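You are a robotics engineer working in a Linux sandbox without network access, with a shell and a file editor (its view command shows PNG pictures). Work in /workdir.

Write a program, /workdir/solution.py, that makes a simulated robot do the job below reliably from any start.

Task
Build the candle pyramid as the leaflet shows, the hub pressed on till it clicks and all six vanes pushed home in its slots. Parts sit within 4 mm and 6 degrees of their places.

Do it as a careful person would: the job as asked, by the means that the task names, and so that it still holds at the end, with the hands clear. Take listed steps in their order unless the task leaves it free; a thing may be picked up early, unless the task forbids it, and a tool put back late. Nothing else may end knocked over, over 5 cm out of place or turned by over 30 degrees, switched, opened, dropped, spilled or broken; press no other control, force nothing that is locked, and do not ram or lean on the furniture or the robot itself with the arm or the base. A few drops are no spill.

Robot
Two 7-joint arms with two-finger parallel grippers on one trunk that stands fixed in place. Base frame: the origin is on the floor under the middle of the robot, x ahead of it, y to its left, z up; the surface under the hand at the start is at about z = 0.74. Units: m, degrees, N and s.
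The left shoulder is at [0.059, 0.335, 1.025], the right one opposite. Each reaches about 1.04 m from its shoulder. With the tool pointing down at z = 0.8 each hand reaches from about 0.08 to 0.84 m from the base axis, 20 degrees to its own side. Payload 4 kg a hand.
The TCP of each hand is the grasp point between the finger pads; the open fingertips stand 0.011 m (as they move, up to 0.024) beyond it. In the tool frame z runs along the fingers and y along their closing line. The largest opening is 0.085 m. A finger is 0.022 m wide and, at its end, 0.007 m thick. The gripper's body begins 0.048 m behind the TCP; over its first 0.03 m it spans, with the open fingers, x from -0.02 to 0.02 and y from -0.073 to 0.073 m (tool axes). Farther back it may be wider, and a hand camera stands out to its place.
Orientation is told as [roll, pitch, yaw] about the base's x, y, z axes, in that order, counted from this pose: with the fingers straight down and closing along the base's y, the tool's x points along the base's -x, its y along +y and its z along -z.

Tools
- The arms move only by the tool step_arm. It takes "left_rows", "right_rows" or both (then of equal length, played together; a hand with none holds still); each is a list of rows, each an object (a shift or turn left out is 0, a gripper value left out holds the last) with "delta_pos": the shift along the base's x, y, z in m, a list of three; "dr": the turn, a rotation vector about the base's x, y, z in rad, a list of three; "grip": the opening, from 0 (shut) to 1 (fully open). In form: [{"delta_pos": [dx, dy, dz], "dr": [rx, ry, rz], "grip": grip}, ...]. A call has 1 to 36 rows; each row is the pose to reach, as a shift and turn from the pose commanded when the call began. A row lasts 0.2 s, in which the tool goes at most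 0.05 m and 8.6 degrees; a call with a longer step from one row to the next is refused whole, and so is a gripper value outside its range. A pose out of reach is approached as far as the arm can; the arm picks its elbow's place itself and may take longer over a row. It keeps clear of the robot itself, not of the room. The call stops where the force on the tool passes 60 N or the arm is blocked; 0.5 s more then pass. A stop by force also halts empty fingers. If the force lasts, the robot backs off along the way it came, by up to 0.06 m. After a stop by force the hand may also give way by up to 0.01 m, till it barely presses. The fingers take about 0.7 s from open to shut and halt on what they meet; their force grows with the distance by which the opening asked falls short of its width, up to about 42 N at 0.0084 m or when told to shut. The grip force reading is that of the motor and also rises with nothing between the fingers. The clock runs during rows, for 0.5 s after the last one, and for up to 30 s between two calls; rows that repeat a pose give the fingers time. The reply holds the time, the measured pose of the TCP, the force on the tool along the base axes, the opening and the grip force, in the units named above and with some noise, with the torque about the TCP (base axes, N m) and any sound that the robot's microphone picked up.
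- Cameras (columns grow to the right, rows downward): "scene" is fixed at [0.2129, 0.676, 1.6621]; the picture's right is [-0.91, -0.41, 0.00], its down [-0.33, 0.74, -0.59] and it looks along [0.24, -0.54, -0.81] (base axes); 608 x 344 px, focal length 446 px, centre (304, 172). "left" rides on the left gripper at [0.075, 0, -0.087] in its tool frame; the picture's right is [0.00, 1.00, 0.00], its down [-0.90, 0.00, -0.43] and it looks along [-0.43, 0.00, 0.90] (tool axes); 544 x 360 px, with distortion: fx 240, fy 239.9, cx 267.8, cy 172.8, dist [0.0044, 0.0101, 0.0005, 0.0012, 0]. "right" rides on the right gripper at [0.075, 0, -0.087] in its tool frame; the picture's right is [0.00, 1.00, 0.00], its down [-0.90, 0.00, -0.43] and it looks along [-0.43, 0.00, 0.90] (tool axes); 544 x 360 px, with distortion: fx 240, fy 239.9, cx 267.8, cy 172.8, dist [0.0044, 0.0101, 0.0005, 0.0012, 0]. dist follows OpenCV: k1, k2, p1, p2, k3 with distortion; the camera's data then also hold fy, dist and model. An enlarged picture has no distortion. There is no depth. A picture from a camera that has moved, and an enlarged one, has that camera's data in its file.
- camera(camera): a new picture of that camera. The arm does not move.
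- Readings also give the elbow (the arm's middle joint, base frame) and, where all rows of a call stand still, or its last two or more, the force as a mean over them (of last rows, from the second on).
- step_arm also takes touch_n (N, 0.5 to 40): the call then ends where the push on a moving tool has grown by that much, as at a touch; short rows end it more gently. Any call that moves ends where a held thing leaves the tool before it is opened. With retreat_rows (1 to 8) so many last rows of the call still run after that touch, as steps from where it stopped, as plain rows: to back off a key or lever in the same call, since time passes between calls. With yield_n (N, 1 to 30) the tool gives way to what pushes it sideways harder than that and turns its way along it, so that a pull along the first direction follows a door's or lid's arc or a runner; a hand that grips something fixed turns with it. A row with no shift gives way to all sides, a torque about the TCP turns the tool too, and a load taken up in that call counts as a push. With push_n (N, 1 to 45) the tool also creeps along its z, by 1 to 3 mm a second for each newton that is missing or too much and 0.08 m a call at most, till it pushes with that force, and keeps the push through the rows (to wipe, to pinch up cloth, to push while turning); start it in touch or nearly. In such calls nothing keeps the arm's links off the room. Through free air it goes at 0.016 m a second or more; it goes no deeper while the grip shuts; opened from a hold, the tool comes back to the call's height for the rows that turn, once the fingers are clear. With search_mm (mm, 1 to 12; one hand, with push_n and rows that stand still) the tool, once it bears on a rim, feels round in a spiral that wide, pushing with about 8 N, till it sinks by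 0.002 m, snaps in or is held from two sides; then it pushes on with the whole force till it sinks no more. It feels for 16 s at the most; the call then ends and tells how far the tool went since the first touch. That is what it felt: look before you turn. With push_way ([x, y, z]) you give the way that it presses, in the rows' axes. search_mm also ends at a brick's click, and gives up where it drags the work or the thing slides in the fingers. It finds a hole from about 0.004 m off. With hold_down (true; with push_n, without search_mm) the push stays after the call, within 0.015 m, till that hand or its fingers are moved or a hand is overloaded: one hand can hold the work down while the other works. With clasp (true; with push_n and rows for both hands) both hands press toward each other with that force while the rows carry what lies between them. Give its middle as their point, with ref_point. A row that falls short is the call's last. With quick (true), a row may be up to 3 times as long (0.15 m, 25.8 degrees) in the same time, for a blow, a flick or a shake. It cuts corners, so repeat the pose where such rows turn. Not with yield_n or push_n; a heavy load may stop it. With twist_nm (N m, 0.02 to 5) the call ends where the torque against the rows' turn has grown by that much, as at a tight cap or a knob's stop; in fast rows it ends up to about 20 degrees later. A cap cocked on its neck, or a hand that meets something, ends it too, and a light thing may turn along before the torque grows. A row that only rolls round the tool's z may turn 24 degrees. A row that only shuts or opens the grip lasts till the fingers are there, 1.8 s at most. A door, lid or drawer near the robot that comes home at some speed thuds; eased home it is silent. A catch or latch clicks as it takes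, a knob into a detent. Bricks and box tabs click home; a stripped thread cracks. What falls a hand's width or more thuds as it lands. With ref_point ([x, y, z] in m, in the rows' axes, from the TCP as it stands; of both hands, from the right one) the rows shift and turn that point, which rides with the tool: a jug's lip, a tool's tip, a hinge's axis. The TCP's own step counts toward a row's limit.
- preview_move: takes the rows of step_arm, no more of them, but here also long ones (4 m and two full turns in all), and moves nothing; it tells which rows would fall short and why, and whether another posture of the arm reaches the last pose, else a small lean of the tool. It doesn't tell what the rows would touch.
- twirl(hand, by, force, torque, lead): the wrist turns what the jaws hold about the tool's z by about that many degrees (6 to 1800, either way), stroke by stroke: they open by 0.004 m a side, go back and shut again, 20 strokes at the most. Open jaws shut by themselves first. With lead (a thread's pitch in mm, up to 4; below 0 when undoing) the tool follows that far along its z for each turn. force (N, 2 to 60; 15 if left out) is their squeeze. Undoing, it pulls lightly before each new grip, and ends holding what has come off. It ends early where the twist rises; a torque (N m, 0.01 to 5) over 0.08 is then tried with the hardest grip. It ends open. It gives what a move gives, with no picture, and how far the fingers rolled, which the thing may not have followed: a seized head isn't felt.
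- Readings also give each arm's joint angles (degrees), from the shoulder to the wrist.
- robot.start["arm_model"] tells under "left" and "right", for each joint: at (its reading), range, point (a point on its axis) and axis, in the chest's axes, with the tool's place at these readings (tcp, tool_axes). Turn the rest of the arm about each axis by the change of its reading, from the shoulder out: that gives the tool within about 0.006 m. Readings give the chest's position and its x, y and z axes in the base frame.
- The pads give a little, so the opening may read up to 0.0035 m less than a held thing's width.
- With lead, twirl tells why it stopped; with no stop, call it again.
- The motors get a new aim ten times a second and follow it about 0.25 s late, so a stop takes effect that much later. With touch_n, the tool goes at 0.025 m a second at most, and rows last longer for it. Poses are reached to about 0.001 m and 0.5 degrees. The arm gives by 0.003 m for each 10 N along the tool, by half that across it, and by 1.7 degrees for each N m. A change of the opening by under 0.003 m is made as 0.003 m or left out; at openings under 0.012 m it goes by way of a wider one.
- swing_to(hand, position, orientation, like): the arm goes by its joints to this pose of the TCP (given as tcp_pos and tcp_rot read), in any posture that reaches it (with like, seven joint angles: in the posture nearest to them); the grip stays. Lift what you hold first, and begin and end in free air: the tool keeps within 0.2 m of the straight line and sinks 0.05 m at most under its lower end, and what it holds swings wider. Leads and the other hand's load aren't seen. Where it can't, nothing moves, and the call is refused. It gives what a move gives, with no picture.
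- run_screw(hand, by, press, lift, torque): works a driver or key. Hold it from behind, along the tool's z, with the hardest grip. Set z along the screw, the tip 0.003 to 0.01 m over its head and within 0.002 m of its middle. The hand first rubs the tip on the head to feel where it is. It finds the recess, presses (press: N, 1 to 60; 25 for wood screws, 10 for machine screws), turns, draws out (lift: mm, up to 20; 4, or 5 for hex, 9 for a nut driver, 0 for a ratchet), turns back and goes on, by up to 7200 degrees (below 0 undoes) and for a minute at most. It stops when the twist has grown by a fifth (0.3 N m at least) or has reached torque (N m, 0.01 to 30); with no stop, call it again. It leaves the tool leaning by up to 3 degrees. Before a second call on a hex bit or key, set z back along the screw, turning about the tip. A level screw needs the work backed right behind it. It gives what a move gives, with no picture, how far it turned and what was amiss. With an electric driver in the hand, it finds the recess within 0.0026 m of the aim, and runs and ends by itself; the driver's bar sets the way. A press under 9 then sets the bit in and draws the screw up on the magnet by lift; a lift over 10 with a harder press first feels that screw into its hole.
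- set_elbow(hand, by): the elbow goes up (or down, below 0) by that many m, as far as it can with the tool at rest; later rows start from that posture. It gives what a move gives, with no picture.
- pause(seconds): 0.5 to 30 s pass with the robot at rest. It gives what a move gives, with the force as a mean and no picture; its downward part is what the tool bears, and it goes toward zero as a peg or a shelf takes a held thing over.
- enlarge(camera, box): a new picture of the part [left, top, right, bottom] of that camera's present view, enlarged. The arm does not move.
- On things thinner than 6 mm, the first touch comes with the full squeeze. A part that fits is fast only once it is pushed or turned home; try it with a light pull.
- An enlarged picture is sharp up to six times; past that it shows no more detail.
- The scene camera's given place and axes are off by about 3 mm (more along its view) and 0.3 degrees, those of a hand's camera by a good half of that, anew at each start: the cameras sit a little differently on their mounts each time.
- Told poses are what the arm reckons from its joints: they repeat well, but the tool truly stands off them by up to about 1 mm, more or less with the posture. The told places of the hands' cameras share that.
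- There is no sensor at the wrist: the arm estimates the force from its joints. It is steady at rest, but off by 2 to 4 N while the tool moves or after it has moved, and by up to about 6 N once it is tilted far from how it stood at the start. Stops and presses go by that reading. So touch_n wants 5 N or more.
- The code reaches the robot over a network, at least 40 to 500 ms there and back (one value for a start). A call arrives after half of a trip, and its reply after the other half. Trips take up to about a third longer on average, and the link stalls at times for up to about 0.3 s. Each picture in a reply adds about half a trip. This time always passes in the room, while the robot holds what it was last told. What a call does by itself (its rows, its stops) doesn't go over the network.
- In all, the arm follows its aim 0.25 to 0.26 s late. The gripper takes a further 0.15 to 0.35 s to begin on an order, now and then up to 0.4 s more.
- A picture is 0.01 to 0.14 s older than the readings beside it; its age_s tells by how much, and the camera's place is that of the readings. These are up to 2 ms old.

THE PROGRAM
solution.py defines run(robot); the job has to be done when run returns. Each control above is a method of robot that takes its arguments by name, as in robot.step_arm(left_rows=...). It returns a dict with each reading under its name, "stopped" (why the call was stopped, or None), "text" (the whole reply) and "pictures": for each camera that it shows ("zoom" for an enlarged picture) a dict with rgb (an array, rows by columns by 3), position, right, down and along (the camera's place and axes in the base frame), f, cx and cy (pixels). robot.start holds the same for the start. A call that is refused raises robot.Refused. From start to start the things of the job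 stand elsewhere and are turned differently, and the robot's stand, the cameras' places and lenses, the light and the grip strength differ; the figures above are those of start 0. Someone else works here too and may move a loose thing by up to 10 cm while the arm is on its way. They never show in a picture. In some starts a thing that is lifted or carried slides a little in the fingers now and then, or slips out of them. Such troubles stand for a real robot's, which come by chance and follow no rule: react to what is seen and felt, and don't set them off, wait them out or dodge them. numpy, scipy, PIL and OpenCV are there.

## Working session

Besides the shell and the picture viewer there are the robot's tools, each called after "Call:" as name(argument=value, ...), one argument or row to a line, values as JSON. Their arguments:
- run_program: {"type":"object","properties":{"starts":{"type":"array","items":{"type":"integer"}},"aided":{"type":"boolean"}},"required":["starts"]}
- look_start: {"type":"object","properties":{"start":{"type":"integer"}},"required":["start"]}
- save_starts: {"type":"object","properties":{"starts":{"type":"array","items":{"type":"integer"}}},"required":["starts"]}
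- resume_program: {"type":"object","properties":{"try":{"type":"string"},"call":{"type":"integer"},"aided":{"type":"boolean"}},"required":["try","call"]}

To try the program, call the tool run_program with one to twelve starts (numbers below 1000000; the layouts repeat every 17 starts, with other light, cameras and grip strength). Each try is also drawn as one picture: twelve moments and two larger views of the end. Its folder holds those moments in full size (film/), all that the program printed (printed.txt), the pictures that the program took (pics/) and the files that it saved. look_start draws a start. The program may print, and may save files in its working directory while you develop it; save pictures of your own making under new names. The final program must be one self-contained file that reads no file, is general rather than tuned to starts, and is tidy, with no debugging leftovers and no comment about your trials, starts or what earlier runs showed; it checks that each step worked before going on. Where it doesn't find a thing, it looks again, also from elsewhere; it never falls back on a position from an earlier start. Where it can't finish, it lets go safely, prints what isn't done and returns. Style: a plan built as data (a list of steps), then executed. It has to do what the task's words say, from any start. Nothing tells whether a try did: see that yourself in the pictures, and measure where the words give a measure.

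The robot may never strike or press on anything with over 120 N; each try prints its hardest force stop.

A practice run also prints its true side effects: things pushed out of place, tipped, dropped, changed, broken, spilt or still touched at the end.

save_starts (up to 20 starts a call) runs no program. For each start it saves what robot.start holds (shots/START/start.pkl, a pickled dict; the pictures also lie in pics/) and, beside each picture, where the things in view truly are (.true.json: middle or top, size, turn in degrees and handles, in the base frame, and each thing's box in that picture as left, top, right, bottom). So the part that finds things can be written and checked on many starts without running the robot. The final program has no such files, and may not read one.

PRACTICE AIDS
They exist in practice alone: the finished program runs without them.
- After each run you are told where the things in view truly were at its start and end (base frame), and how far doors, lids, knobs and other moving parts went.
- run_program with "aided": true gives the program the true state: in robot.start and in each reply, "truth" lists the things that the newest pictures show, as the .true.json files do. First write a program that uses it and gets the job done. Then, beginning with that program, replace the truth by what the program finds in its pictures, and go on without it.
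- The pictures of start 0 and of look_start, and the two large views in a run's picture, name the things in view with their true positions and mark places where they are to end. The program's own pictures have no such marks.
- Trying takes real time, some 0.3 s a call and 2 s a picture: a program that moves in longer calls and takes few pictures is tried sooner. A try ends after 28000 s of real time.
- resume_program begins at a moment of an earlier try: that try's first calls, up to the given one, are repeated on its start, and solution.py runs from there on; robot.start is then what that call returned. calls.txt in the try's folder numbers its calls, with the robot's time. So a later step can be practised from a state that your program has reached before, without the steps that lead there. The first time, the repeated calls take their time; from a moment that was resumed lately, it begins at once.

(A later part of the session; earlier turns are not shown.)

```bash
cd /workdir && cat src/s3_fit.py src/s4_search.py
```

```text
# ---------------------------------------------------------------- measuring by edges

MOUNTING = [1.5, 1.5, 2.5], [0.2, 0.2, 0.2]
POSTURE_ERROR = 0.5 * MM


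class Thing:
    """Something on the table: its kind, its pose, what carries it, and whether it has been built in."""

    def __init__(self, kind, pose, shape=None, host=None):
        self.kind, self.pose, self.shape, self.host = kind, pose, shape or SHAPES[kind], host
        self.built, self.sure = False, True

    def middle(self):
        return carry(self.pose, self.shape.middle)

    def corners(self):
        return carry(self.pose, self.shape.corners)


def camera_pose(picture):
    axes = np.column_stack([picture[name] for name in ("right", "down", "along")])
    return moved(np.eye(4), picture["position"], Rotation.from_matrix(axes).as_rotvec())


def hidden(points, eye, things):
    """Which of the points lie behind one of the things."""
    behind, sight = np.zeros(len(points), bool), unit(points - eye)
    for thing in things:
        offset = thing.middle() - eye
        near = ~behind & (offset @ offset - (sight @ offset) ** 2 < thing.shape.reach ** 2)
        if near.any():
            back, skin = inverse(thing.pose), 4e-4 * (thing.kind == "hand")
            behind[near] = thing.shape.hides(carry(back, points[near] - sight[near] * 0.002), carry(back, eye), skin)
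    return behind


class View:
    """An enlarged picture together with the camera that took it and the hands as they stood."""

    def __init__(self, picture, side, correction, hands):
        self.told = camera_pose(picture)
        self.camera = self.told @ correction
        self.f, self.centre = picture["f"], np.array([picture["cx"], picture["cy"]]) - 0.5
        self.rgb = np.asarray(picture["rgb"], np.uint8)
        self.size = np.array(self.rgb.shape[1::-1])
        self.side, self.hands = side, hands

    def project(self, points):
        """The pixels and the depths of points of the base frame."""
        local = (points - self.camera[:3, 3]) @ self.camera[:3, :3]
        depth = np.maximum(local[..., 2], 1e-3)
        return self.centre + self.f * local[..., :2] / depth[..., None], depth

    def on_level(self, pixels, z):
        """Where the rays of the pixels meet a level."""
        rays = np.c_[(pixels - self.centre) / self.f, np.ones(len(pixels))] @ self.camera[:3, :3].T
        return self.camera[:3, 3] + rays * ((z - self.camera[2, 3]) / np.minimum(rays[:, 2:], -1e-3))

    def contains(self, pixels, border):
        return np.all((pixels >= border) & (pixels <= self.size - 1 - border), axis=-1)


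def sample(image, pixels):
    flat = pixels.reshape(-1, pixels.shape[-2], 2).astype(np.float32)
    values = cv2.remap(image, flat, None, cv2.INTER_LINEAR, borderMode=cv2.BORDER_REPLICATE)
    return values.reshape(pixels.shape[:-1] + image.shape[2:])


class Scan:
    """The edge strengths that a view shows across the edges of a shape, within some reach of them."""

    STEPS = 16

    def __init__(self, view, shape, pose, others, reach):
        eye = carry(inverse(pose), view.camera[:3, 3])
        pixel = length(eye - shape.middle) / view.f
        local, tangents = shape.edges(eye, max(5 * pixel, shape.reach / 45))
        points, tangents = carry(pose, local), tangents @ pose[:3, :3].T
        pixels, depth = view.project(points)
        along = view.project(points + 1e-4 * tangents)[0] - pixels
        keep = view.contains(pixels, 3) & (np.linalg.norm(along, axis=1) * depth / view.f > 2e-5)
        keep[keep] = ~hidden(points[keep], view.camera[:3, 3], [*view.hands, *others])
        self.points, self.pixels, depth, along = points[keep], pixels[keep], depth[keep], unit(along[keep])
        self.across = along[:, ::-1] * [-1, 1]
        flat = (self.pixels - view.centre) / view.f
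        self.normals = np.c_[self.across, -np.sum(self.across * flat, axis=1)] @ view.camera[:3, :3].T
        stride = np.maximum(reach / self.STEPS * view.f / depth, 0.4)
        self.step = stride * depth / view.f
        self.strength = np.zeros((len(depth), 2 * self.STEPS + 1), np.float32)
        if len(depth):
            blur = max(0.8, 0.6 * float(np.median(stride)))
            image = cv2.GaussianBlur(np.log(view.rgb.astype(np.float32) + 25), (0, 0), blur)
            offsets = np.arange(-self.STEPS, self.STEPS + 1) * stride[:, None]
            line = self.pixels[:, None] + offsets[..., None] * self.across[:, None]
            half = (blur * self.across)[:, None]
            change = sum(sample(image, line + k * along[:, None] + half) - sample(image, line + k * along[:, None] - half)
                         for k in (-2, 0, 2)) / 3
            grey = change.mean(axis=2, keepdims=True)
            self.strength = np.sqrt(grey[..., 0] ** 2 + 4 * np.mean((change - grey) ** 2, axis=2))
            self.strength *= view.contains(line, 1)

    def peaks(self):
        """For each step of each line the offset of the edge that is there, and its worth from 0 to 1."""
        before, here, after = self.strength[:, :-2], self.strength[:, 1:-1], self.strength[:, 2:]
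        fine = 0.5 * (before - after) / np.minimum(before - 2 * here + after, -1e-9)
        offsets = (np.arange(1 - self.STEPS, self.STEPS) + np.clip(fine, -0.5, 0.5)) * self.step[:, None]
        worth = np.maximum(here - 0.025, 0)
        return offsets, np.where((here >= before) & (here > after), worth / (worth + 0.08), 0)


class Match:
    """The result of a fit: the pose, the share of its edges that were seen, and how sure it is."""

    def __init__(self, pose, quality, count, covariance):
        self.pose, self.quality, self.count, self.covariance = pose, quality, count, covariance


def freedom(shifts, turns, frame=np.eye(4)):
    """How a pose may err: by shifts (mm) along and turns (degrees) about the axes of a frame.

    The columns are the twists about the base's origin for one standard deviation of each.
    """
    axes, origin = frame[:3, :3], frame[:3, 3]
    sliding = np.r_[axes * np.array(shifts) * MM, np.zeros((3, 3))]
    turning = np.r_[np.cross(origin, axes.T).T, axes] * np.radians(turns)
    return np.c_[sliding, turning]


def twisted(pose, twist, centre):
    """The pose after a twist about the base's origin, carried out about a point near the thing."""
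    return shift(*(centre + twist[:3] + np.cross(twist[3:], centre))) @ spin(twist[3:]) @ shift(*-centre) @ pose


def best_guess(scans, slopes, rng):
    """The errors, in standard deviations, that put the most edges of a model on edges of the pictures."""
    offsets, worth = (np.concatenate(part) for part in zip(*(scan.peaks() for scan in scans)))
    step = np.concatenate([scan.step for scan in scans])
    chosen = rng.permutation(len(step))[:260]
    offsets, worth, step, slopes = offsets[chosen], worth[chosen], step[chosen], slopes[chosen]
    grid = np.arange(-4 * Scan.STEPS, 4 * Scan.STEPS + 1) / 2
    apart = (grid[None, :, None] - (offsets / step[:, None])[:, None]).astype(np.float32) ** 2
    rows, tries = np.arange(len(step)), rng.normal(size=(900, slopes.shape[1])) * 1.3
    for width in (2.5, 1.8, 1.3, 1.0, 0.7):
        table = np.max(worth[:, None].astype(np.float32) * np.exp(-apart / (2 * width ** 2)), axis=2)
        index = np.clip(np.rint(2 * (tries @ slopes.T) / step + 4 * Scan.STEPS), 0, len(grid) - 1).astype(int)
        score = table[rows, index].mean(axis=1) - 0.002 * np.sum(tries ** 2, axis=1)
        elite = tries[np.argsort(-score)[:40]]
        spread = elite[rng.integers(40, size=600)] - elite[rng.integers(40, size=600)]
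        tries = np.r_[elite, elite[rng.integers(12, size=600)] + 0.5 * spread]
    return elite[0]


def edge_equations(scans, slopes, error, width):
    """The distance from each model edge to its likeliest picture edge, with a weight."""
    offsets, worth = (np.concatenate(part) for part in zip(*(scan.peaks() for scan in scans)))
    step = np.concatenate([scan.step for scan in scans])
    width = np.maximum(width, 1.5 * step)
    misses = offsets - (slopes @ error)[:, None]
    likely = worth / (1 + (misses / width[:, None]) ** 2) ** 2
    rows, best = np.arange(len(step)), likely.argmax(axis=1)
    return misses[rows, best], likely[rows, best], width


def fit(shape, pose, views, loose, others=(), reach=0.005):
    """Fits the edges of a shape to the views, starting at a pose that may err as `loose` says.

    Among several views each may be off a little by itself, as the arm's posture makes it.
    """
    count, start, centre = loose.shape[1], pose, carry(pose, shape.middle)
    own = np.split(np.eye(3 * len(views)) * POSTURE_ERROR * (len(views) > 1), len(views))
    total, rng = np.zeros(count + 3 * len(views)), np.random.default_rng(0)
    for stage, span in enumerate([reach] * (reach > 0.0035) + [min(reach, 0.003), 0.0012]):
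        scans = [Scan(view, shape, moved(pose, off @ total[count:]), others, span) for view, off in zip(views, own)]
        slopes = np.concatenate([np.c_[np.c_[scan.normals, np.cross(scan.points, scan.normals)] @ loose, scan.normals @ off]
                                 for scan, off in zip(scans, own)])
        if len(slopes) < 15:
            return Match(start, 0.0, len(slopes), loose @ loose.T)
        error = np.zeros_like(total)
        if stage == 0:
            error[:count] = best_guess(scans, slopes[:, :count], rng)
        for width in span * np.array([0.25, 0.25, 0.18, 0.18, 0.14, 0.14]):
            misses, weights, widths = edge_equations(scans, slopes, error, width)
            trust = weights / widths ** 2 * min(1.0, 60 / len(slopes))
            information = slopes.T @ (slopes * trust[:, None]) + np.eye(len(total))
            error += np.linalg.solve(information, slopes.T @ (trust * misses) - (total + error))
        total += error
        pose = twisted(start, loose @ total[:count], centre)
    covariance = loose @ np.linalg.inv(information)[:count, :count] @ loose.T
    return Match(pose, float(np.mean(np.minimum(weights / 0.5, 1))), len(slopes), covariance)


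def mounting_errors(base, views):
    """The base's pose and each camera's error on its mount, from views of the base per hand."""
    errors = {side: np.eye(4) for side in views}
    for reach in (0.007, 0.003):
        information, pull = np.eye(6 + 6 * len(views)), np.zeros(6 + 6 * len(views))
        standing = freedom([5, 5, 1], [0.1, 0.1, 2], base)
        for k, side in enumerate(views):
            own = slice(6 + 6 * k, 12 + 6 * k)
            so_far = np.concatenate(between(np.eye(4), errors[side]))
            pull[own] = -so_far / np.diag(freedom(*MOUNTING))
            for view in views[side]:
                view.camera = view.told @ errors[side]
                match = fit(SHAPES["base"], base, [view], freedom([2.5] * 3, [0.6, 0.6, 1], base), reach=reach)
                if match.quality > 0.3:
                    by, rotation = between(base, match.pose)
                    slopes = np.zeros((6, len(pull)))
                    slopes[:, :6] = standing
                    slopes[:, own] = -freedom(*MOUNTING, view.camera)
                    posture = freedom([0.3] * 3, [0.03] * 3, view.camera)
                    trust = slopes.T @ np.linalg.inv(match.covariance + posture @ posture.T)
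                    information += trust @ slopes
                    pull += trust @ np.r_[by - np.cross(rotation, base[:3, 3]), rotation]
        solution = np.linalg.solve(information, pull).reshape(-1, 6)
        base = twisted(base, standing @ solution[0], base[:3, 3])
        for side, error in zip(views, solution[1:]):
            errors[side] = errors[side] @ moved(np.eye(4), *np.split(freedom(*MOUNTING) @ error, 2))
    for side in views:
        for view in views[side]:
            view.camera = view.told @ errors[side]
    return base, errors


# ---------------------------------------------------------------- finding by colour

# Mean and spread of hue (from yellow toward red), chroma and log brightness, once the table is a standard green.
TABLE_GREEN = np.array([125.0, 145.0, 105.0])
COLOURS = {
    "table": ((-23.5, 0.34, 4.95), (4.5, 0.045, 0.28)),
    "wood": ((40.5, 0.44, 4.55), (4.5, 0.07, 0.36)),
    "paper": ((0.0, 0.05, 5.45), (60.0, 0.06, 0.2)),
    "red": ((79.0, 0.88, 4.3), (4.5, 0.18, 0.4)),
    "wax": ((18.0, 1.0, 5.0), (4.0, 0.22, 0.4)),
    "brass": ((16.0, 0.75, 5.0), (7.0, 0.35, 0.45)),
    "beech": ((27.0, 0.55, 5.0), (4.0, 0.16, 0.37)),
    "maple": ((24.0, 0.48, 5.1), (4.0, 0.12, 0.35)),
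    "veneer": ((17.0, 0.28, 5.15), (5.5, 0.16, 0.4)),
    "straw": ((14.0, 0.8, 5.2), (3.5, 0.13, 0.3)),
    "leaf": ((-24.0, 0.87, 5.0), (6.0, 0.14, 0.35)),
    "fir": ((-42.0, 0.62, 4.55), (4.0, 0.13, 0.3)),
}


def white_balance(views):
    """The gains that turn the table in these views into the standard green."""
    pixels = np.concatenate([view.rgb[::4, ::4].reshape(-1, 3) for view in views]).astype(float)
    green = (pixels[:, 1] ** 2 > 1.25 * pixels[:, 0] * pixels[:, 2]) & (pixels[:, 1] > np.maximum(pixels[:, 0], 60))
    return TABLE_GREEN / np.median(pixels[green], axis=0) if green.sum() > 100 else np.ones(3)


def covered(view, things):
    """The pixels that the hands and the things take up, apart from the dark wood that parts lie on."""
    mask = np.zeros(view.rgb.shape[:2], np.uint8)
    for thing in [*view.hands, *things]:
        for solid in thing.shape.solids:
            pixels, depth = view.project(carry(thing.pose, solid.corners))
            if solid.colour != "wood" and (depth > 0.01).sum() > 2:
                cv2.fillConvexPoly(mask, cv2.convexHull(np.rint(pixels[depth > 0.01]).astype(np.int32)), 1)
    return cv2.dilate(mask, np.ones((5, 5), np.uint8)) > 0


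def evidence(view, gains, colours, things):
    """Per colour a map from -1 (something else) over 0 (hidden, or a known thing) to 1, framed by zeros."""
    logs = np.log(cv2.GaussianBlur(view.rgb, (0, 0), 0.7).astype(np.float32) * gains.astype(np.float32) + 10)
    redness, yellowness = logs[..., 0] - logs[..., 1], logs[..., 1] - logs[..., 2]
    features = np.degrees(np.arctan2(redness, yellowness)), np.hypot(redness, yellowness), logs[..., 1]

    def likelihood(colour):
        return sum(-0.5 * ((feature - mean) / spread) ** 2 - float(np.log(spread))
                   for feature, mean, spread in zip(features, *COLOURS[colour]))

    ground = {name: likelihood(name) for name in ("table", "wood")}
    seen, maps = ~covered(view, things), []
    for colour in colours:
        rival = np.max([value for name, value in ground.items() if name != colour], axis=0).clip(-4.0)
        maps.append(np.pad(np.clip((likelihood(colour) - rival) / 2, -1, 1) * seen, 1))
    return np.maximum(maps, np.max(maps, axis=0).clip(None, 0)).astype(np.float32)


class Pattern:
    """The coloured surface of one or more shapes, as a few weighted points."""

    def __init__(self, members, rng):
        found = [(shape.surface(min(0.008, shape.reach / 14)), pose) for shape, pose in members]
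        points = np.concatenate([carry(pose, part[0]) for part, pose in found])
        normals = np.concatenate([part[1] @ pose[:3, :3].T for part, pose in found])
        colours = np.concatenate([part[2] for part, _ in found])
        self.colours = [name for name in COLOURS if np.sum(colours == name) > 12]
        groups = [rng.permutation(np.flatnonzero(colours == name))[:200 // len(self.colours)] for name in self.colours]
        chosen = np.concatenate(groups)
        self.points, self.normals = points[chosen].astype(np.float32), normals[chosen].astype(np.float32)
        self.colour = np.repeat(np.arange(len(groups)), [len(group) for group in groups])

    def scores(self, poses, views, maps, every=1):
        """For each pose how much of the views bears it out, above all in its weakest colour."""
        points, normals, colour = self.points[::every], self.normals[::every], self.colour[::every]
        weights, total = np.eye(len(self.colours), dtype=np.float32)[colour], 0.0
        for view, table in zip(views, maps):
            seen = (inverse(view.camera) @ poses).astype(np.float32)
            place = [seen[:, k, :3] @ points.T + seen[:, k, 3:] for k in range(3)]
            depth = np.maximum(place[2], 0.05)
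            area = -sum(place[k] * (seen[:, k, :3] @ normals.T) for k in range(3)) / depth ** 3
            u, v = (np.clip(flat / depth * float(view.f) + float(centre) + 1.5, 0, size + 1).astype(np.int32)
                    for flat, centre, size in zip(place, view.centre, view.size))
            total = total + (table[colour, v, u] * area.clip(0)) @ weights * (view.camera[2, 3] - TABLE) ** 2
        total = total / weights.sum(axis=0)
        return 2 * (total.min(axis=1) + total.mean(axis=1))


def spins(vectors):
    poses = np.tile(np.eye(4), (len(vectors), 1, 1))
    poses[:, :3, :3] = Rotation.from_rotvec(vectors).as_matrix()
    return poses


def search(kind, views, gains, known):
    """Poses at which the colours of the views suggest a thing of this kind, with their scores, best first."""
    rng, shape, loose = np.random.default_rng(len(views)), SHAPES[kind], kind in RESTS
    look = LEAFLET_MARGIN if kind == "leaflet" else shape
    pattern = Pattern([(look, np.eye(4))] + [(SHAPES[name], pose) for name, pose in KEPT.get(kind, ())], rng)
    maps = [evidence(view, gains[view.side], pattern.colours, known) for view in views]

    def settled(poses, lift):
        lowest = (poses[:, 2, :3] @ shape.corners.T).min(axis=1) + poses[:, 2, 3]
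        poses[:, 2, 3] += TABLE + np.clip(lift(lowest - TABLE), 0, (TRAY_TOP - TABLE + MM) * loose) - lowest
        return poses

    # Each guess puts a point of the pattern on the ray of a pixel that has its colour.
    guesses = []
    for view, table in zip(views, maps):
        for colour in range(len(pattern.colours)):
            pixels = np.argwhere(table[colour] > 0.5)[:, ::-1] - 1
            count = min(len(pixels), 5000 // len(views) // len(pattern.colours))
            if count:
                tilts, yaws, rolls = np.radians(rng.choice(RESTS.get(kind, (0,)), count)), *rng.uniform(0, 7, (2, count))
                poses = spins(yaws[:, None] * UP) @ spins(tilts[:, None] * [0, 1, 0]) @ spins(rolls[:, None] * UP)
                poses = settled(poses, lambda height: rng.choice([0, TRAY_TOP - TABLE], len(height)))
                anchors = pattern.points[rng.choice(np.flatnonzero(pattern.colour == colour), count)]
                anchors = (poses[:, :3, :3] @ anchors[..., None])[..., 0] + poses[:, :3, 3]
                poses[:, :3, 3] += view.on_level(pixels[rng.choice(len(pixels), count)], anchors[:, 2:]) - anchors
                guesses.append(poses[on_table(poses[:, :3, 3])])
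    if not sum(len(poses) for poses in guesses):
        return []
    poses = np.concatenate(guesses)
    poses = poses[np.argsort(-pattern.scores(poses, views, maps, every=4))[:32]]

    # Each of the best guesses then climbs by itself.
    for size in np.geomspace(1.0, 0.08, 16):
        draws = rng.normal(size=(len(poses), 10, 6)) * size * (np.arange(10) > 0)[:, None]
        draws = (draws * (rng.random(draws.shape) < 0.6)).reshape(-1, 6)
        children = np.repeat(poses, 10, axis=0)
        middles = children[:, :3, :3] @ shape.middle + children[:, :3, 3]
        children = spins(draws[:, 3:] * [0.2 * loose, 0.2 * loose, 0.35]) @ children
        children[:, :3, 3] = middles - children[:, :3, :3] @ shape.middle + draws[:, :3] * min(0.25 * shape.reach, 0.03)
        children = settled(children, lambda height: height)
        scores = (pattern.scores(children, views, maps) * on_table(middles)).reshape(-1, 10)
        poses, scores = children[10 * np.arange(len(poses)) + scores.argmax(axis=1)], scores.max(axis=1)
        if size < 0.4:
            order = np.argsort(-scores)[:16]
            poses, scores = poses[order], scores[order]
    return [(pose, score) for pose, score in zip(poses, scores) if score > max(0.3, 0.7 * scores[0])]


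def on_table(points):
    return (points[..., 0] > 0.2) & (points[..., 0] < 0.92) & (np.abs(points[..., 1]) < 0.69)


def standing(pose, shape, level):
    """The pose raised or lowered till its lowest point is at that level."""
    return moved(pose, UP * (level - carry(pose, shape.corners)[:, 2].min()))


def fit_turned(kind, pose, views, loose, others, reach):
    """A fit that also tries all turns of a part with sockets or slots, and takes the nearest of those alike."""
    match = fit(SHAPES[kind], pose, views, loose(pose), others, reach)
    if kind not in TURNS:
        return match
    marks, period = TURNS[kind]
    tries = [match.pose @ turn("z", yaw) for yaw in np.arange(-period / 2, period / 2, 7.5)]
    best = max((fit(marks, pose, views, freedom([0.3] * 3, [0.1, 0.1, 3], pose), others, 0.003) for pose in tries),
               key=lambda match: match.quality * min(match.count, 60))
    return fit(SHAPES[kind], best.pose, views, freedom([0.5] * 3, [0.5] * 3, best.pose), others, 0.002)


def identify(kind, guesses, views, others):
    """The best edge fit of a loose part near the guessed poses, in any of the ways it can rest."""
    shape = SHAPES[kind]

    def loose(pose):
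        return freedom([3] * 3, [5] * 3, pose @ shift(*shape.middle))

    tries = []
    for pose in guesses:
        if all(angle(pose[:3, 2], other[:3, 2]) > 8 or length(pose[:3, 3] - other[:3, 3]) > 0.005 for other in tries):
            tries.append(pose)
    tries, middle = tries[:5], carry(guesses[0], shape.middle)
    sight = sum(unit(view.camera[:3, 3] - middle) for view in views)
    for tilt, level in itertools.product(RESTS[kind], (TABLE, TRAY_TOP)) if shape.reach < 0.05 else ():
        for yaw in range(0, 360, 24 if tilt else 360):
            pose = standing(turn("z", yaw) @ turn("y", tilt), shape, level)
            offset = middle - carry(pose, shape.middle)
            tries.append(moved(pose, offset - sight * offset[2] / sight[2]))
    best = max((fit(shape, pose, views, loose(pose), others, 0.008) for pose in tries), key=lambda match: match.quality)
    return fit_turned(kind, best.pose, views, loose, others, 0.005)
```

```bash
cd /workdir && cat src/s5_arms.py src/s6_cell.py
```

```text
# ---------------------------------------------------------------- the arms and their paths

PARK_JOINTS = np.array([-20.0, 15.0, 0.0, 65.0, 0.0, 100.0, 80.0])
FAR = 0.04
TRUNK = Shape([block("trunk", (-300, 160), (-450, 450), (0, 910))]
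              + [Lathe("trunk", [(900, 65), (1100, 65)], (60, y)) for y in (-333, 333)])


def hand_spheres(opening):
    """Spheres (x, y, z, radius) that fill the hand, its camera and the wrist."""
    y, z = opening / 2 / MM, fingertip(opening) / MM
    knuckle = [np.interp(y, (0, 23, 43), values) for values in ((56, 62, 65), (-63, -72, -83))]
    half = [(x, y + 3.7, z - back, 3.7) for x in (-7.3, 0, 7.3) for back in (3.7, 11, 19, 27, 34)]
    half += [(x, y + 9.5, z - back, 4.6) for x in (-4, 4) for back in (11, 19, 27, 35)]
    for first, last, x, radius in (((y + 8, z - 45), (13, -62), 12, 8), ((y + 22, z - 46), knuckle, 6, 12)):
        half += [(side * x, *place, radius) for side in (-1, 1) for place in np.linspace(first, last, 3)]
    half += [(0, 46, -82, 15), (0, 18, -80, 27), (8, 9, -58, 13), (-8, 9, -58, 13), (58, 26, -148, 27)]
    middle = [(80, 0, -97, 27), (55, 0, -115, 21), (58, 0, -148, 27), (-42, 0, -92, 21), (-42, 0, -110, 21)]
    middle += [(0, 0, -back, np.interp(back, (170, 280), (42, 56))) for back in range(115, 320, 28)]
    return np.array(half + [(x, -y, z, r) for x, y, z, r in half] + middle) * MM


def load_spheres(shape, grip):
    """Points of a held thing as spheres in the tool's frame."""
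    points = np.r_[shape.surface(max(0.006, shape.reach / 9))[0], shape.corners[::8]]
    return np.c_[carry(grip, points), np.full(len(points), MM)]


def placed(poses, spheres):
    """The spheres at each of the poses."""
    centres = spheres[:, :3] @ poses[:, :3, :3].transpose(0, 2, 1) + poses[:, None, :3, 3]
    return np.concatenate([centres, np.broadcast_to(spheres[:, 3:], centres.shape[:2] + (1,))], axis=2)


def box_gaps(low, high, corners):
    """The distances of boxes from the box round the corners."""
    outside = np.maximum(corners.min(axis=0) - high, low - corners.max(axis=0)).clip(0)
    return np.sqrt(np.einsum("...k,...k", outside, outside))


def gaps(spheres, things):
    """For each set of spheres the least gap to the table, the walls and the things, up to FAR."""
    centres, radii = spheres[..., :3], spheres[..., 3]
    low, high = (centres - radii[..., None]).min(axis=1), (centres + radii[..., None]).max(axis=1)
    gap = np.min([low[:, 2] - TABLE, 0.92 - high[:, 0], 0.76 - high[:, 1], 0.76 + low[:, 1]], axis=0).clip(None, FAR)
    for thing in things:
        corners = thing.corners()
        sets = np.flatnonzero(box_gaps(low, high, corners) < gap.clip(1e-6))
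        if not len(sets):
            continue
        owner, member = np.nonzero(box_gaps(centres[sets], centres[sets], corners) - radii[sets] < gap[sets, None].clip(0))
        owner = sets[owner]
        local, radius = carry(inverse(thing.pose), centres[owner, member]), radii[owner, member]
        for solid in thing.shape.solids if len(owner) else ():
            bound = box_gaps(local, local, solid.corners)
            close = bound - radius < gap[owner]
            if close.any():
                distance = np.maximum(solid.distance(local[close]), np.where(bound[close] > 0, bound[close], -1))
                np.minimum.at(gap, owner[close], distance - radius[close])
    return gap


def swing_and_twist(pose):
    """A tool's orientation as a lean from straight down and a turn about itself."""
    swing = unit(np.cross(-UP, pose[:3, 2])) * np.radians(angle(-UP, pose[:3, 2]))
    return swing, heading((spin(-swing) @ pose @ FINGERS_DOWN)[:3, 0])


def path(start, goal, vias=(), winding=0, stride=0.04):
    """Poses from the start to the goal, two for each row. A via is a point and the share of the turn done there."""
    (swing, twist), (last_swing, last_twist) = swing_and_twist(start), swing_and_twist(goal)
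    lean, roll = last_swing - swing, wrapped(last_twist - twist) + 360 * winding
    stations, steps = [np.r_[start[:3, 3], 0], *vias, np.r_[goal[:3, 3], 1]], []
    for a, b in zip(stations, stations[1:]):
        turning = (abs(roll) + np.degrees(length(lean))) * (b[3] - a[3])
        rows = int(np.ceil(max(length(b[:3] - a[:3]) / stride, turning / (200 * stride), 1e-6)))
        steps += [np.linspace(a, b, 2 * rows + 1)[1:], [b, b]]
    steps = np.concatenate(steps[:-1])
    poses = spins(swing + steps[:, 3:] * lean) @ spins(np.radians(twist + steps[:, 3:] * roll) * UP) @ FINGERS_DOWN
    poses[:, :3, 3] = steps[:, :3]
    return poses


class Arm:
    """One arm: its kinematics, its latest readings, and what it holds at which pose in the tool's frame."""

    def __init__(self, start, side):
        model, chest = start["arm_model"][side], shift(*start["chest position"])
        chest[:3, :3] = Rotation.from_matrix(np.transpose(start["chest axes"])).as_matrix()
        tool = shift(*model["tcp"])
        tool[:3, :3] = Rotation.from_matrix(np.transpose(model["tool_axes"])).as_matrix()
        self.side, self.sign, self.tool = side, 1 if side == "left" else -1, chest @ tool
        self.zero, self.limits = np.radians(model["at"]), np.radians(model["range"])
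        self.points, self.axes = carry(chest, model["point"]), unit(model["axis"]) @ chest[:3, :3].T
        self.twists = np.zeros((7, 4, 4))
        self.twists[:, :3, :3] = np.cross(np.eye(3), self.axes[:, None])
        self.twists[:, :3, 3] = np.cross(self.points, self.axes)
        self.park = self.posture(np.radians(PARK_JOINTS))[0]
        self.held, self.grip, self.width, self.camera_error = None, np.eye(4), 0.0, np.eye(4)
        self.read(start)
        self.parked = self.body_at(self.park, np.radians(PARK_JOINTS))
        self.lens = start["pictures"][side]
        self.mount = inverse(self.pose) @ camera_pose(self.lens)

    def read(self, reply):
        rotation = Rotation.from_euler("xyz", reply[self.side + "_tcp_rot"], degrees=True).as_rotvec()
        self.pose = moved(FINGERS_DOWN, reply[self.side + "_tcp_pos"], rotation)
        self.joints = np.radians(reply[self.side + "_joint angles"])
        self.opening = float(np.clip(reply[self.side + "_gripper_width"], 0, WIDEST))
        self.force = np.array(reply[self.side + "_ft_force"])
        if self.held:
            self.held.pose = self.pose @ self.grip

    def posture(self, joints):
        """The tool's pose, and a point and the direction of each joint's axis."""
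        change = (joints - self.zero)[:, None, None]
        links = np.eye(4) + np.sin(change) * self.twists + (1 - np.cos(change)) * (self.twists @ self.twists)
        for k in range(1, 7):
            links[k] = links[k - 1] @ links[k]
        points = (links[:, :3, :3] @ self.points[..., None])[..., 0] + links[:, :3, 3]
        return links[6] @ self.tool, points, (links[:, :3, :3] @ self.axes[..., None])[..., 0]

    def follow(self, joints, poses):
        """The last joint angles and the links' spheres along a path, or None where the arm cannot follow it."""
        tool, points, axes = self.posture(joints)
        low, high = np.minimum(self.limits[:, 0] + 0.09, joints), np.maximum(self.limits[:, 1] - 0.09, joints)
        track = []
        for pose in poses:
            turning = pose[:3, :3] @ tool[:3, :3].T
            error = np.concatenate([pose[:3, 3] - tool[:3, 3], (turning - turning.T)[[2, 0, 1], [1, 2, 0]] / 2])
            lever = tool[:3, 3] - points
            slopes = np.hstack([axes[:, [1, 2, 0]] * lever[:, [2, 0, 1]] - axes[:, [2, 0, 1]] * lever[:, [1, 2, 0]], axes])
            joints = joints + slopes @ np.linalg.solve(slopes.T @ slopes + 1e-5 * np.eye(6), error)
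            tool, points, axes = self.posture(joints)
            if (joints < low - 0.01).any() or (joints > high + 0.01).any() or length(pose[:3, 3] - tool[:3, 3]) > 0.01:
                return None
            track.append(points)
        return joints, self.link_spheres(np.array(track))

    @staticmethod
    def link_spheres(points):
        """Generous spheres round the upper arm and the forearm, for each set of joint points."""
        centres = np.concatenate([np.linspace(points[:, 2], points[:, 3], 4, axis=1),
                                  np.linspace(points[:, 3], points[:, 5], 6, axis=1)], axis=1)
        return np.concatenate([centres, np.full(centres.shape[:2] + (1,), 0.065)], axis=2)

    def outline(self, opening=None):
        """The spheres of the hand and of what it holds, in the tool's frame."""
        hand = hand_spheres(self.opening if opening is None else opening)
        return np.r_[hand, load_spheres(self.held.shape, self.grip)] if self.held else hand

    def body_at(self, pose, joints):
        """The spheres of the whole arm."""
        links = self.link_spheres(self.posture(joints)[1][None])
        return np.concatenate([placed(pose[None], self.outline()), links], axis=1)[0]

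    def body(self):
        return self.body_at(self.pose, self.joints)

    def strain(self, poses):
        """How awkward tool poses are for this arm with its elbow up: 0 is easy, above 3 hardly possible."""
        shoulder, elbow, wrist = self.points[[1, 3, 5]]
        upper, fore, along = length(elbow - shoulder), length(wrist - elbow), poses[:, :3, 2]
        wrists = poses[:, :3, 3] - along * length(self.tool[:3, 3] - wrist)
        out, reach = unit(wrists - shoulder), np.linalg.norm(wrists - shoulder, axis=1, keepdims=True)
        cosine = np.clip((upper ** 2 + reach ** 2 - fore ** 2) / (2 * upper * reach), -1, 1)
        elbows = shoulder + upper * (cosine * out + np.sqrt(1 - cosine ** 2) * unit(UP - out * out[:, 2:]))
        forearm = unit(wrists - elbows)
        bend = np.degrees(np.arccos(np.clip(np.sum(forearm * along, axis=1), -1, 1)))
        roll = np.degrees(np.arctan2(np.sum(forearm * poses[:, :3, 1], axis=1), np.sum(forearm * poses[:, :3, 0], axis=1)))
        return (((reach[:, 0] - 0.5) / 0.2) ** 6 + ((bend - 65) / 42) ** 6 + np.exp(-((180 - np.abs(roll)) / 20) ** 2) * 3
                + (np.maximum(0.1 - self.sign * wrists[:, 1], 0) / 0.3) ** 2 + 0.5 * (1 + along[:, 2]))


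class Route:
    """A path that an arm can follow, the joint angles at its end, and its cost."""

    def __init__(self, poses, joints, cost):
        self.poses, self.joints, self.cost = poses, joints, cost


def between_bodies(spheres, body):
    """For each set of spheres the least gap to another body of spheres, up to twice FAR."""
    gap = np.full(len(spheres), 2 * FAR)
    reach = np.r_[body[:, :3] - body[:, 3:], body[:, :3] + body[:, 3:]]
    owner, member = np.nonzero(box_gaps(spheres[..., :3], spheres[..., :3], reach) - spheres[..., 3] < 2 * FAR)
    near = spheres[owner, member]
    np.minimum.at(gap, owner, (cdist(body[:, :3], near[:, :3]) - body[:, 3:]).min(axis=0) - near[:, 3])
    return gap


def find_route(arm, start, joints, goal, outline, things, other):
    """The best of some paths that keep the arm and its load off the things and off the other arm's body."""
    things, other = [*things, Thing("trunk", np.eye(4), TRUNK)], other[other[:, 3] > 0.004]

    def room(poses):
        spheres = placed(poses, outline)
        return np.minimum(gaps(spheres, things), between_bodies(spheres[:, ::-2], other) - 0.01)

    a, b, ends, ways = start[:3, 3], goal[:3, 3], room(np.array([start, goal])), [[]]
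    for level in np.arange(max(a[2], b[2]), max(a[2], b[2], 1.2) + 0.05, 0.045):
        first, last = np.r_[a[:2], level, 0], np.r_[b[:2], level, 1]
        inner = np.r_[0.38, (a[1] + b[1]) / 2 + 0.08 * arm.sign, level, 0.5]
        ways += [[first, last], [first, inner, last], [first, inner * [1, 1, 1, 0], inner * [1, 1, 1, 2], last]]
    roll = wrapped(swing_and_twist(goal)[1] - swing_and_twist(start)[1])
    paths = [path(start, goal, vias, winding) for winding in (0, -np.sign(roll)) for vias in ways]
    best, failures = None, 0
    for poses in sorted(paths, key=len):
        if failures > 14 or (best and best.cost < 0.01 * len(poses)):
            break
        steps = np.linalg.norm(np.diff(poses[:, :3], axis=0, prepend=start[None, :3]) * [0.1, 0.1, 0.1, 1], axis=(1, 2))
        gone = np.cumsum(steps)
        needed = np.minimum(np.minimum(ends[0] + 0.1 * gone, ends[1] + 0.1 * (gone[-1] - gone)) - 0.004, 0.012)
        gap = room(poses)
        cost = 0.01 * len(poses) + 0.06 * np.sum((1 - gap / FAR) ** 2)
        if (gap < needed).any() or (best and cost >= best.cost):
            continue
        followed = arm.follow(joints, poses)
        if followed and gaps(followed[1], things[:-1]).min() > 0.005 and between_bodies(followed[1], other).min() > 0.01:
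            best = Route(poses, followed[0], cost)
        else:
            failures += 1
    return best


# ---------------------------------------------------------------- moving and looking

# Places of the left camera for a look over the whole table (x, y, z, yaw, lean); the right one mirrors them.
SURVEY = [(0.48, 0.55, 1.22, 90, 25), (0.48, 0.2, 1.22, 90, 25), (0.54, 0.25, 1.2, 30, 5), (0.33, 0.22, 1.22, 0, 5)]
# Yaw and lean of the looks at the base from which the cameras' errors on their mounts are found.
CALIBRATION = [(0, 0), (90, 35), (120, 0), (240, 0)]
FURNITURE = ("leaflet", "post tray", "vane tray", "base")
SEEN = 0.3


def leaning(yaw, lean):
    """The tool's orientation at that yaw, with the fingers leant toward the camera's side."""
    return turn("z", yaw) @ FINGERS_DOWN @ turn("y", lean)


def backed(pose, distance):
    """The tool drawn back along its fingers."""
    return pose @ shift(0, 0, -distance)


class Cell:
    """The two arms, and the things on the table as far as they have been seen."""

    def __init__(self, robot):
        self.robot = robot
        self.arms = [Arm(robot.start, side) for side in ("left", "right")]
        self.things, self.decoys, self.gains, self.heard = [], [], {}, ""
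        self.rng, self.overviews, self.surveyed = np.random.default_rng(1), 0, False

    def call(self, name, **arguments):
        try:
            reply = getattr(self.robot, name)(**arguments)
        except self.robot.Refused as refusal:
            raise Trouble(f"{name} was refused: {refusal}") from None
        for arm in self.arms:
            if arm.side + "_tcp_pos" in reply:
                arm.read(reply)
        self.heard += str(reply.get("heard", ""))
        return reply

    def other(self, arm):
        return self.arms[arm is self.arms[0]]

    def first(self, kind):
        return next(thing for thing in self.things if thing.kind == kind)

    def without(self, *things):
        return [thing for thing in self.things if thing not in things]

    def relocate(self, thing, pose):
        """Moves a thing in the model, with all that it carries."""
        change, thing.pose = pose @ inverse(thing.pose), pose
        for arm in self.arms:
            if arm.held is thing:
                arm.grip = inverse(arm.pose) @ pose
        for rider in self.things:
            if rider.host is thing:
                self.relocate(rider, change @ rider.pose)

    # ---- moving

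    def step(self, moves, **options):
        """One call of rows, given as poses for each arm that moves."""
        rows = {arm.side + "_rows": [dict(zip(("delta_pos", "dr"), np.array(between(arm.pose, pose)).tolist()))
                                     for pose in poses] for arm, poses in moves.items()}
        return self.call("step_arm", **rows, **options)

    def play(self, arm, poses):
        """Follows a path through free air."""
        poses = [*poses[1::2], poses[-1]]
        for first in range(0, len(poses), 21):
            chunk = poses[first:first + 21]
            stop = self.step({arm: chunk})["stopped"]
            by, rotation = between(arm.pose, chunk[-1])
            if stop or length(by) > 0.008 or length(rotation) > 0.06:
                raise Trouble(f"the {arm.side} hand did not get through: {stop}")

    def slide(self, arm, goal, stride=0.015, **options):
        """Goes straight to a pose nearby, and tells whether something stopped the hand."""
        return bool(self.step({arm: [*path(arm.pose, goal, stride=stride)[1::2], goal]}, **options)["stopped"])

    def route(self, arm, goal):
        return find_route(arm, arm.pose, arm.joints, goal, arm.outline(), self.without(arm.held), self.other(arm).body())

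    def travel(self, arm, goal):
        route = self.route(arm, goal)
        if not route:
            raise Trouble(f"the {arm.side} hand finds no free way")
        self.play(arm, route.poses)

    def set_fingers(self, arm, opening):
        self.call("step_arm", **{arm.side + "_rows": [{"grip": float(min(opening / WIDEST, 1))}]})

    def park(self, arm):
        """Takes the hand out of the way, and the arm back to a posture that leaves all joints room."""
        if length(arm.pose[:3, 3] - arm.park[:3, 3]) > 0.01:
            goals = [arm.park, moved(arm.pose, arm.park[:3, 3] - arm.pose[:3, 3]), moved(arm.pose, UP * (1.12 - arm.pose[2, 3]))]
            route = next(filter(None, (self.route(arm, goal) for goal in goals)), None)
            if not route:
                self.slide(arm, moved(arm.pose, UP * 0.04), touch_n=12)
                raise Trouble(f"the {arm.side} hand finds no way out")
            self.play(arm, route.poses)
        if np.abs(np.degrees(arm.joints) - PARK_JOINTS).max() > 25:
            self.swing_home(arm)

    def swing_home(self, arm):
        angles = Rotation.from_matrix((arm.park @ FINGERS_DOWN)[:3, :3]).as_euler("xyz", degrees=True)
        self.call("swing_to", hand=arm.side, position=arm.park[:3, 3].tolist(), orientation=angles.tolist(),
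                  like=PARK_JOINTS.tolist())

    # ---- looking

    def look(self, arm, points=None):
        """A picture of the hand's camera, enlarged round the points."""
        size = np.array(arm.lens["rgb"].shape[1::-1])
        low, high = np.zeros(2), size
        if points is not None:
            local = carry(inverse(arm.pose @ arm.mount), points)
            pixels = np.clip([arm.lens["cx"], arm.lens["cy"]] + arm.lens["f"] * local[:, :2] / local[:, 2:].clip(0.02), 0, size)
            span = size * np.clip(np.max((np.ptp(pixels, axis=0) + 24) / size), 1 / 6, 1)
            low = np.clip((pixels.min(axis=0) + pixels.max(axis=0) - span) / 2, 0, size - span)
            high = low + span
        reply = self.call("enlarge", camera=arm.side, box=[int(round(edge)) for edge in (*low, *high)])
        hands = [Thing("hand", hand.pose, hand_shape(hand.opening)) for hand in self.arms]
        return View(reply["pictures"]["zoom"], arm.side, arm.camera_error, hands)

    def aimed(self, arm, target, distance, yaw, lean):
        """The tool's pose from which the camera sees the target clear of the fingers."""
        camera = leaning(yaw, lean) @ arm.mount
        return moved(leaning(yaw, lean), target - distance * unit(camera[:3, 2] - 0.3 * camera[:3, 1]) - camera[:3, 3])

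    def look_round(self, thing, margin):
        """Two close views of a thing from different sides."""
        middle, others, views = thing.middle(), self.without(thing), []
        arm = min((arm for arm in self.arms if not arm.held), key=lambda arm: length(arm.points[1] - middle))
        self.park(self.other(arm))
        distances = np.array([0.17, 0.24, 0.32]) + thing.shape.reach
        poses = np.array([self.aimed(arm, middle, *setting)
                          for setting in itertools.product(distances, range(0, 360, 30), (-25, -5, 45))])
        eyes = (poses @ arm.mount)[:, :3, 3]
        spots = carry(thing.pose, thing.shape.surface(thing.shape.reach / 3)[0])
        fixed = (arm.strain(poses) + 5 * np.linalg.norm(eyes - middle, axis=1)
                 + 100 * (gaps(placed(poses, arm.outline()), self.things) < 0.025))
        for k in np.argsort(fixed)[:60]:
            fixed[k] += 4 * hidden(spots, eyes[k], others).mean()
        for _ in range(2):
            costs = fixed + [length(between(arm.pose, pose)[1]) / 3 for pose in poses]
            for view in views:
                costs += 8 * (unit(eyes - middle) @ unit(view.camera[:3, 3] - middle) - 0.75).clip(0) / 0.25
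            route = next(filter(None, (self.route(arm, poses[k]) for k in np.argsort(costs)[:12])), None)
            if not route:
                raise Trouble(f"no camera gets near the {thing.kind}")
            self.play(arm, route.poses)
            views.append(self.look(arm, np.concatenate([thing.corners() + offset for offset in np.r_[np.eye(3), -np.eye(3)] * margin])))
        return views

    def overview(self):
        """Wide views of the whole table by each hand that is free, from other places each time."""
        views, scatter = [], min(self.overviews, 2) / 2 * np.array([0.07, 0.08, 0.02, 25, 8])
        self.overviews += 1
        for arm in self.arms:
            self.park(arm)
        for arm in self.arms:
            if not arm.held:
                self.set_fingers(arm, WIDEST)
                own = []
                for x, y, z, yaw, lean in SURVEY + scatter * self.rng.uniform(-1, 1, (len(SURVEY), 5)):
                    pose = leaning(arm.sign * yaw, lean)
                    route = self.route(arm, moved(pose, [x, arm.sign * y, z] - (pose @ arm.mount)[:3, 3]))
                    if route:
                        self.play(arm, route.poses)
                        own.append(self.look(arm))
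                self.park(arm)
                self.gains.setdefault(arm.side, white_balance(own))
                views += own
        return views

    def measure(self, thing, views, loose, reach=0.005):
        """Fits a thing anew, and tells whether it was there."""
        match = fit(thing.shape, thing.pose, views, loose, self.without(thing), reach)
        if match.quality >= SEEN:
            self.relocate(thing, match.pose)
        return match.quality >= SEEN

    def guess(self, kind, views, known):
        """The likeliest pose of a thing of a kind in wide views, apart from the things that are known."""
        guesses = [pose for pose, _ in search(kind, views, self.gains, known)]
        if not guesses:
            raise Trouble(f"no {kind} is to be seen")
        if kind not in FURNITURE:
            return guesses[0]
        fits = [fit(SHAPES[kind], pose, views, freedom([4, 4, 0.5], [0.1, 0.1, 2], pose), known, 0.012) for pose in guesses[:6]]
        return max(fits, key=lambda match: match.quality).pose

    def spot(self, kind, views):
        """Adds a thing of a kind that the views show and that is not known yet, with what is kept on it."""
        thing = Thing(kind, self.guess(kind, views, self.things + self.decoys))
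        thing.sure = kind in FURNITURE
        self.things.append(thing)
        self.things += [Thing(name, thing.pose @ pose, host=thing) for name, pose in KEPT.get(kind, ())]

    def inspect(self, thing):
        """Finds out from close by how a loose thing lies. One that is not there is struck from the model."""
        views, others = self.look_round(thing, 0.025), self.without(thing)
        guesses = [pose for pose, _ in search(thing.kind, views, self.gains, others)]
        match = identify(thing.kind, guesses[:1] + [thing.pose] + guesses[1:], views, others)
        if match.quality < SEEN:
            self.things.remove(thing)
            self.decoys = self.decoys[-2:] + [thing]
            raise Trouble(f"the {thing.kind} is not where it seemed to be")
        if length(match.pose[:3, 3] - thing.pose[:3, 3]) > 0.01:
            thing.host = None
        thing.pose, thing.sure = match.pose, True

    def find_base(self, views):
        """Finds the base anew, and takes all that stands on it along in the model."""
        base = self.first("base")
        apart = [thing for thing in self.things if not thing.built and thing is not base]
        pose = self.guess("base", views, apart)
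        yaw = heading(base.pose[:3, 0])
        self.relocate(base, upright(*pose[:3, 3], yaw + wrapped(heading(pose[:3, 0]) - yaw, 90)))
        base.sure = self.measure(base, self.look_round(base, 0.01), freedom([3, 3, 0.5], [0.1, 0.1, 2], base.pose), 0.007)
        if not base.sure:
            raise Trouble("the base is not where it seemed to be")

    def calibrate(self, views):
        """Finds each camera's error on its mount from looks at the base, and corrects the views for it."""
        base, looks = self.first("base"), {}
        for arm in self.arms:
            looks[arm.side] = []
            for yaw, lean in CALIBRATION:
                route = self.route(arm, self.aimed(arm, base.middle(), 0.38, arm.sign * yaw, lean))
                if route:
                    self.play(arm, route.poses)
                    looks[arm.side].append(self.look(arm, base.corners()))
            self.park(arm)
        base.pose, errors = mounting_errors(base.pose, looks)
        for arm in self.arms:
            arm.camera_error = errors[arm.side]
        for view in views:
            view.camera = view.told @ errors[view.side]

    def survey(self):
        """Finds all that is on the table."""
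        for arm in self.arms:
            self.slide(arm, moved(arm.pose, UP * max(1.08 - arm.pose[2, 3], 0)), stride=0.04)
            self.swing_home(arm)
        views, self.things = self.overview(), []
        for kind in (*FURNITURE, "hub", "turntable", "tree", "skep"):
            self.spot(kind, views)
        self.calibrate(views)
        for thing in self.things:
            if thing.kind in KEPT:
                self.measure(thing, views, freedom([2, 2, 0.5], [0.1, 0.1, 1], thing.pose))
        self.surveyed = True
```

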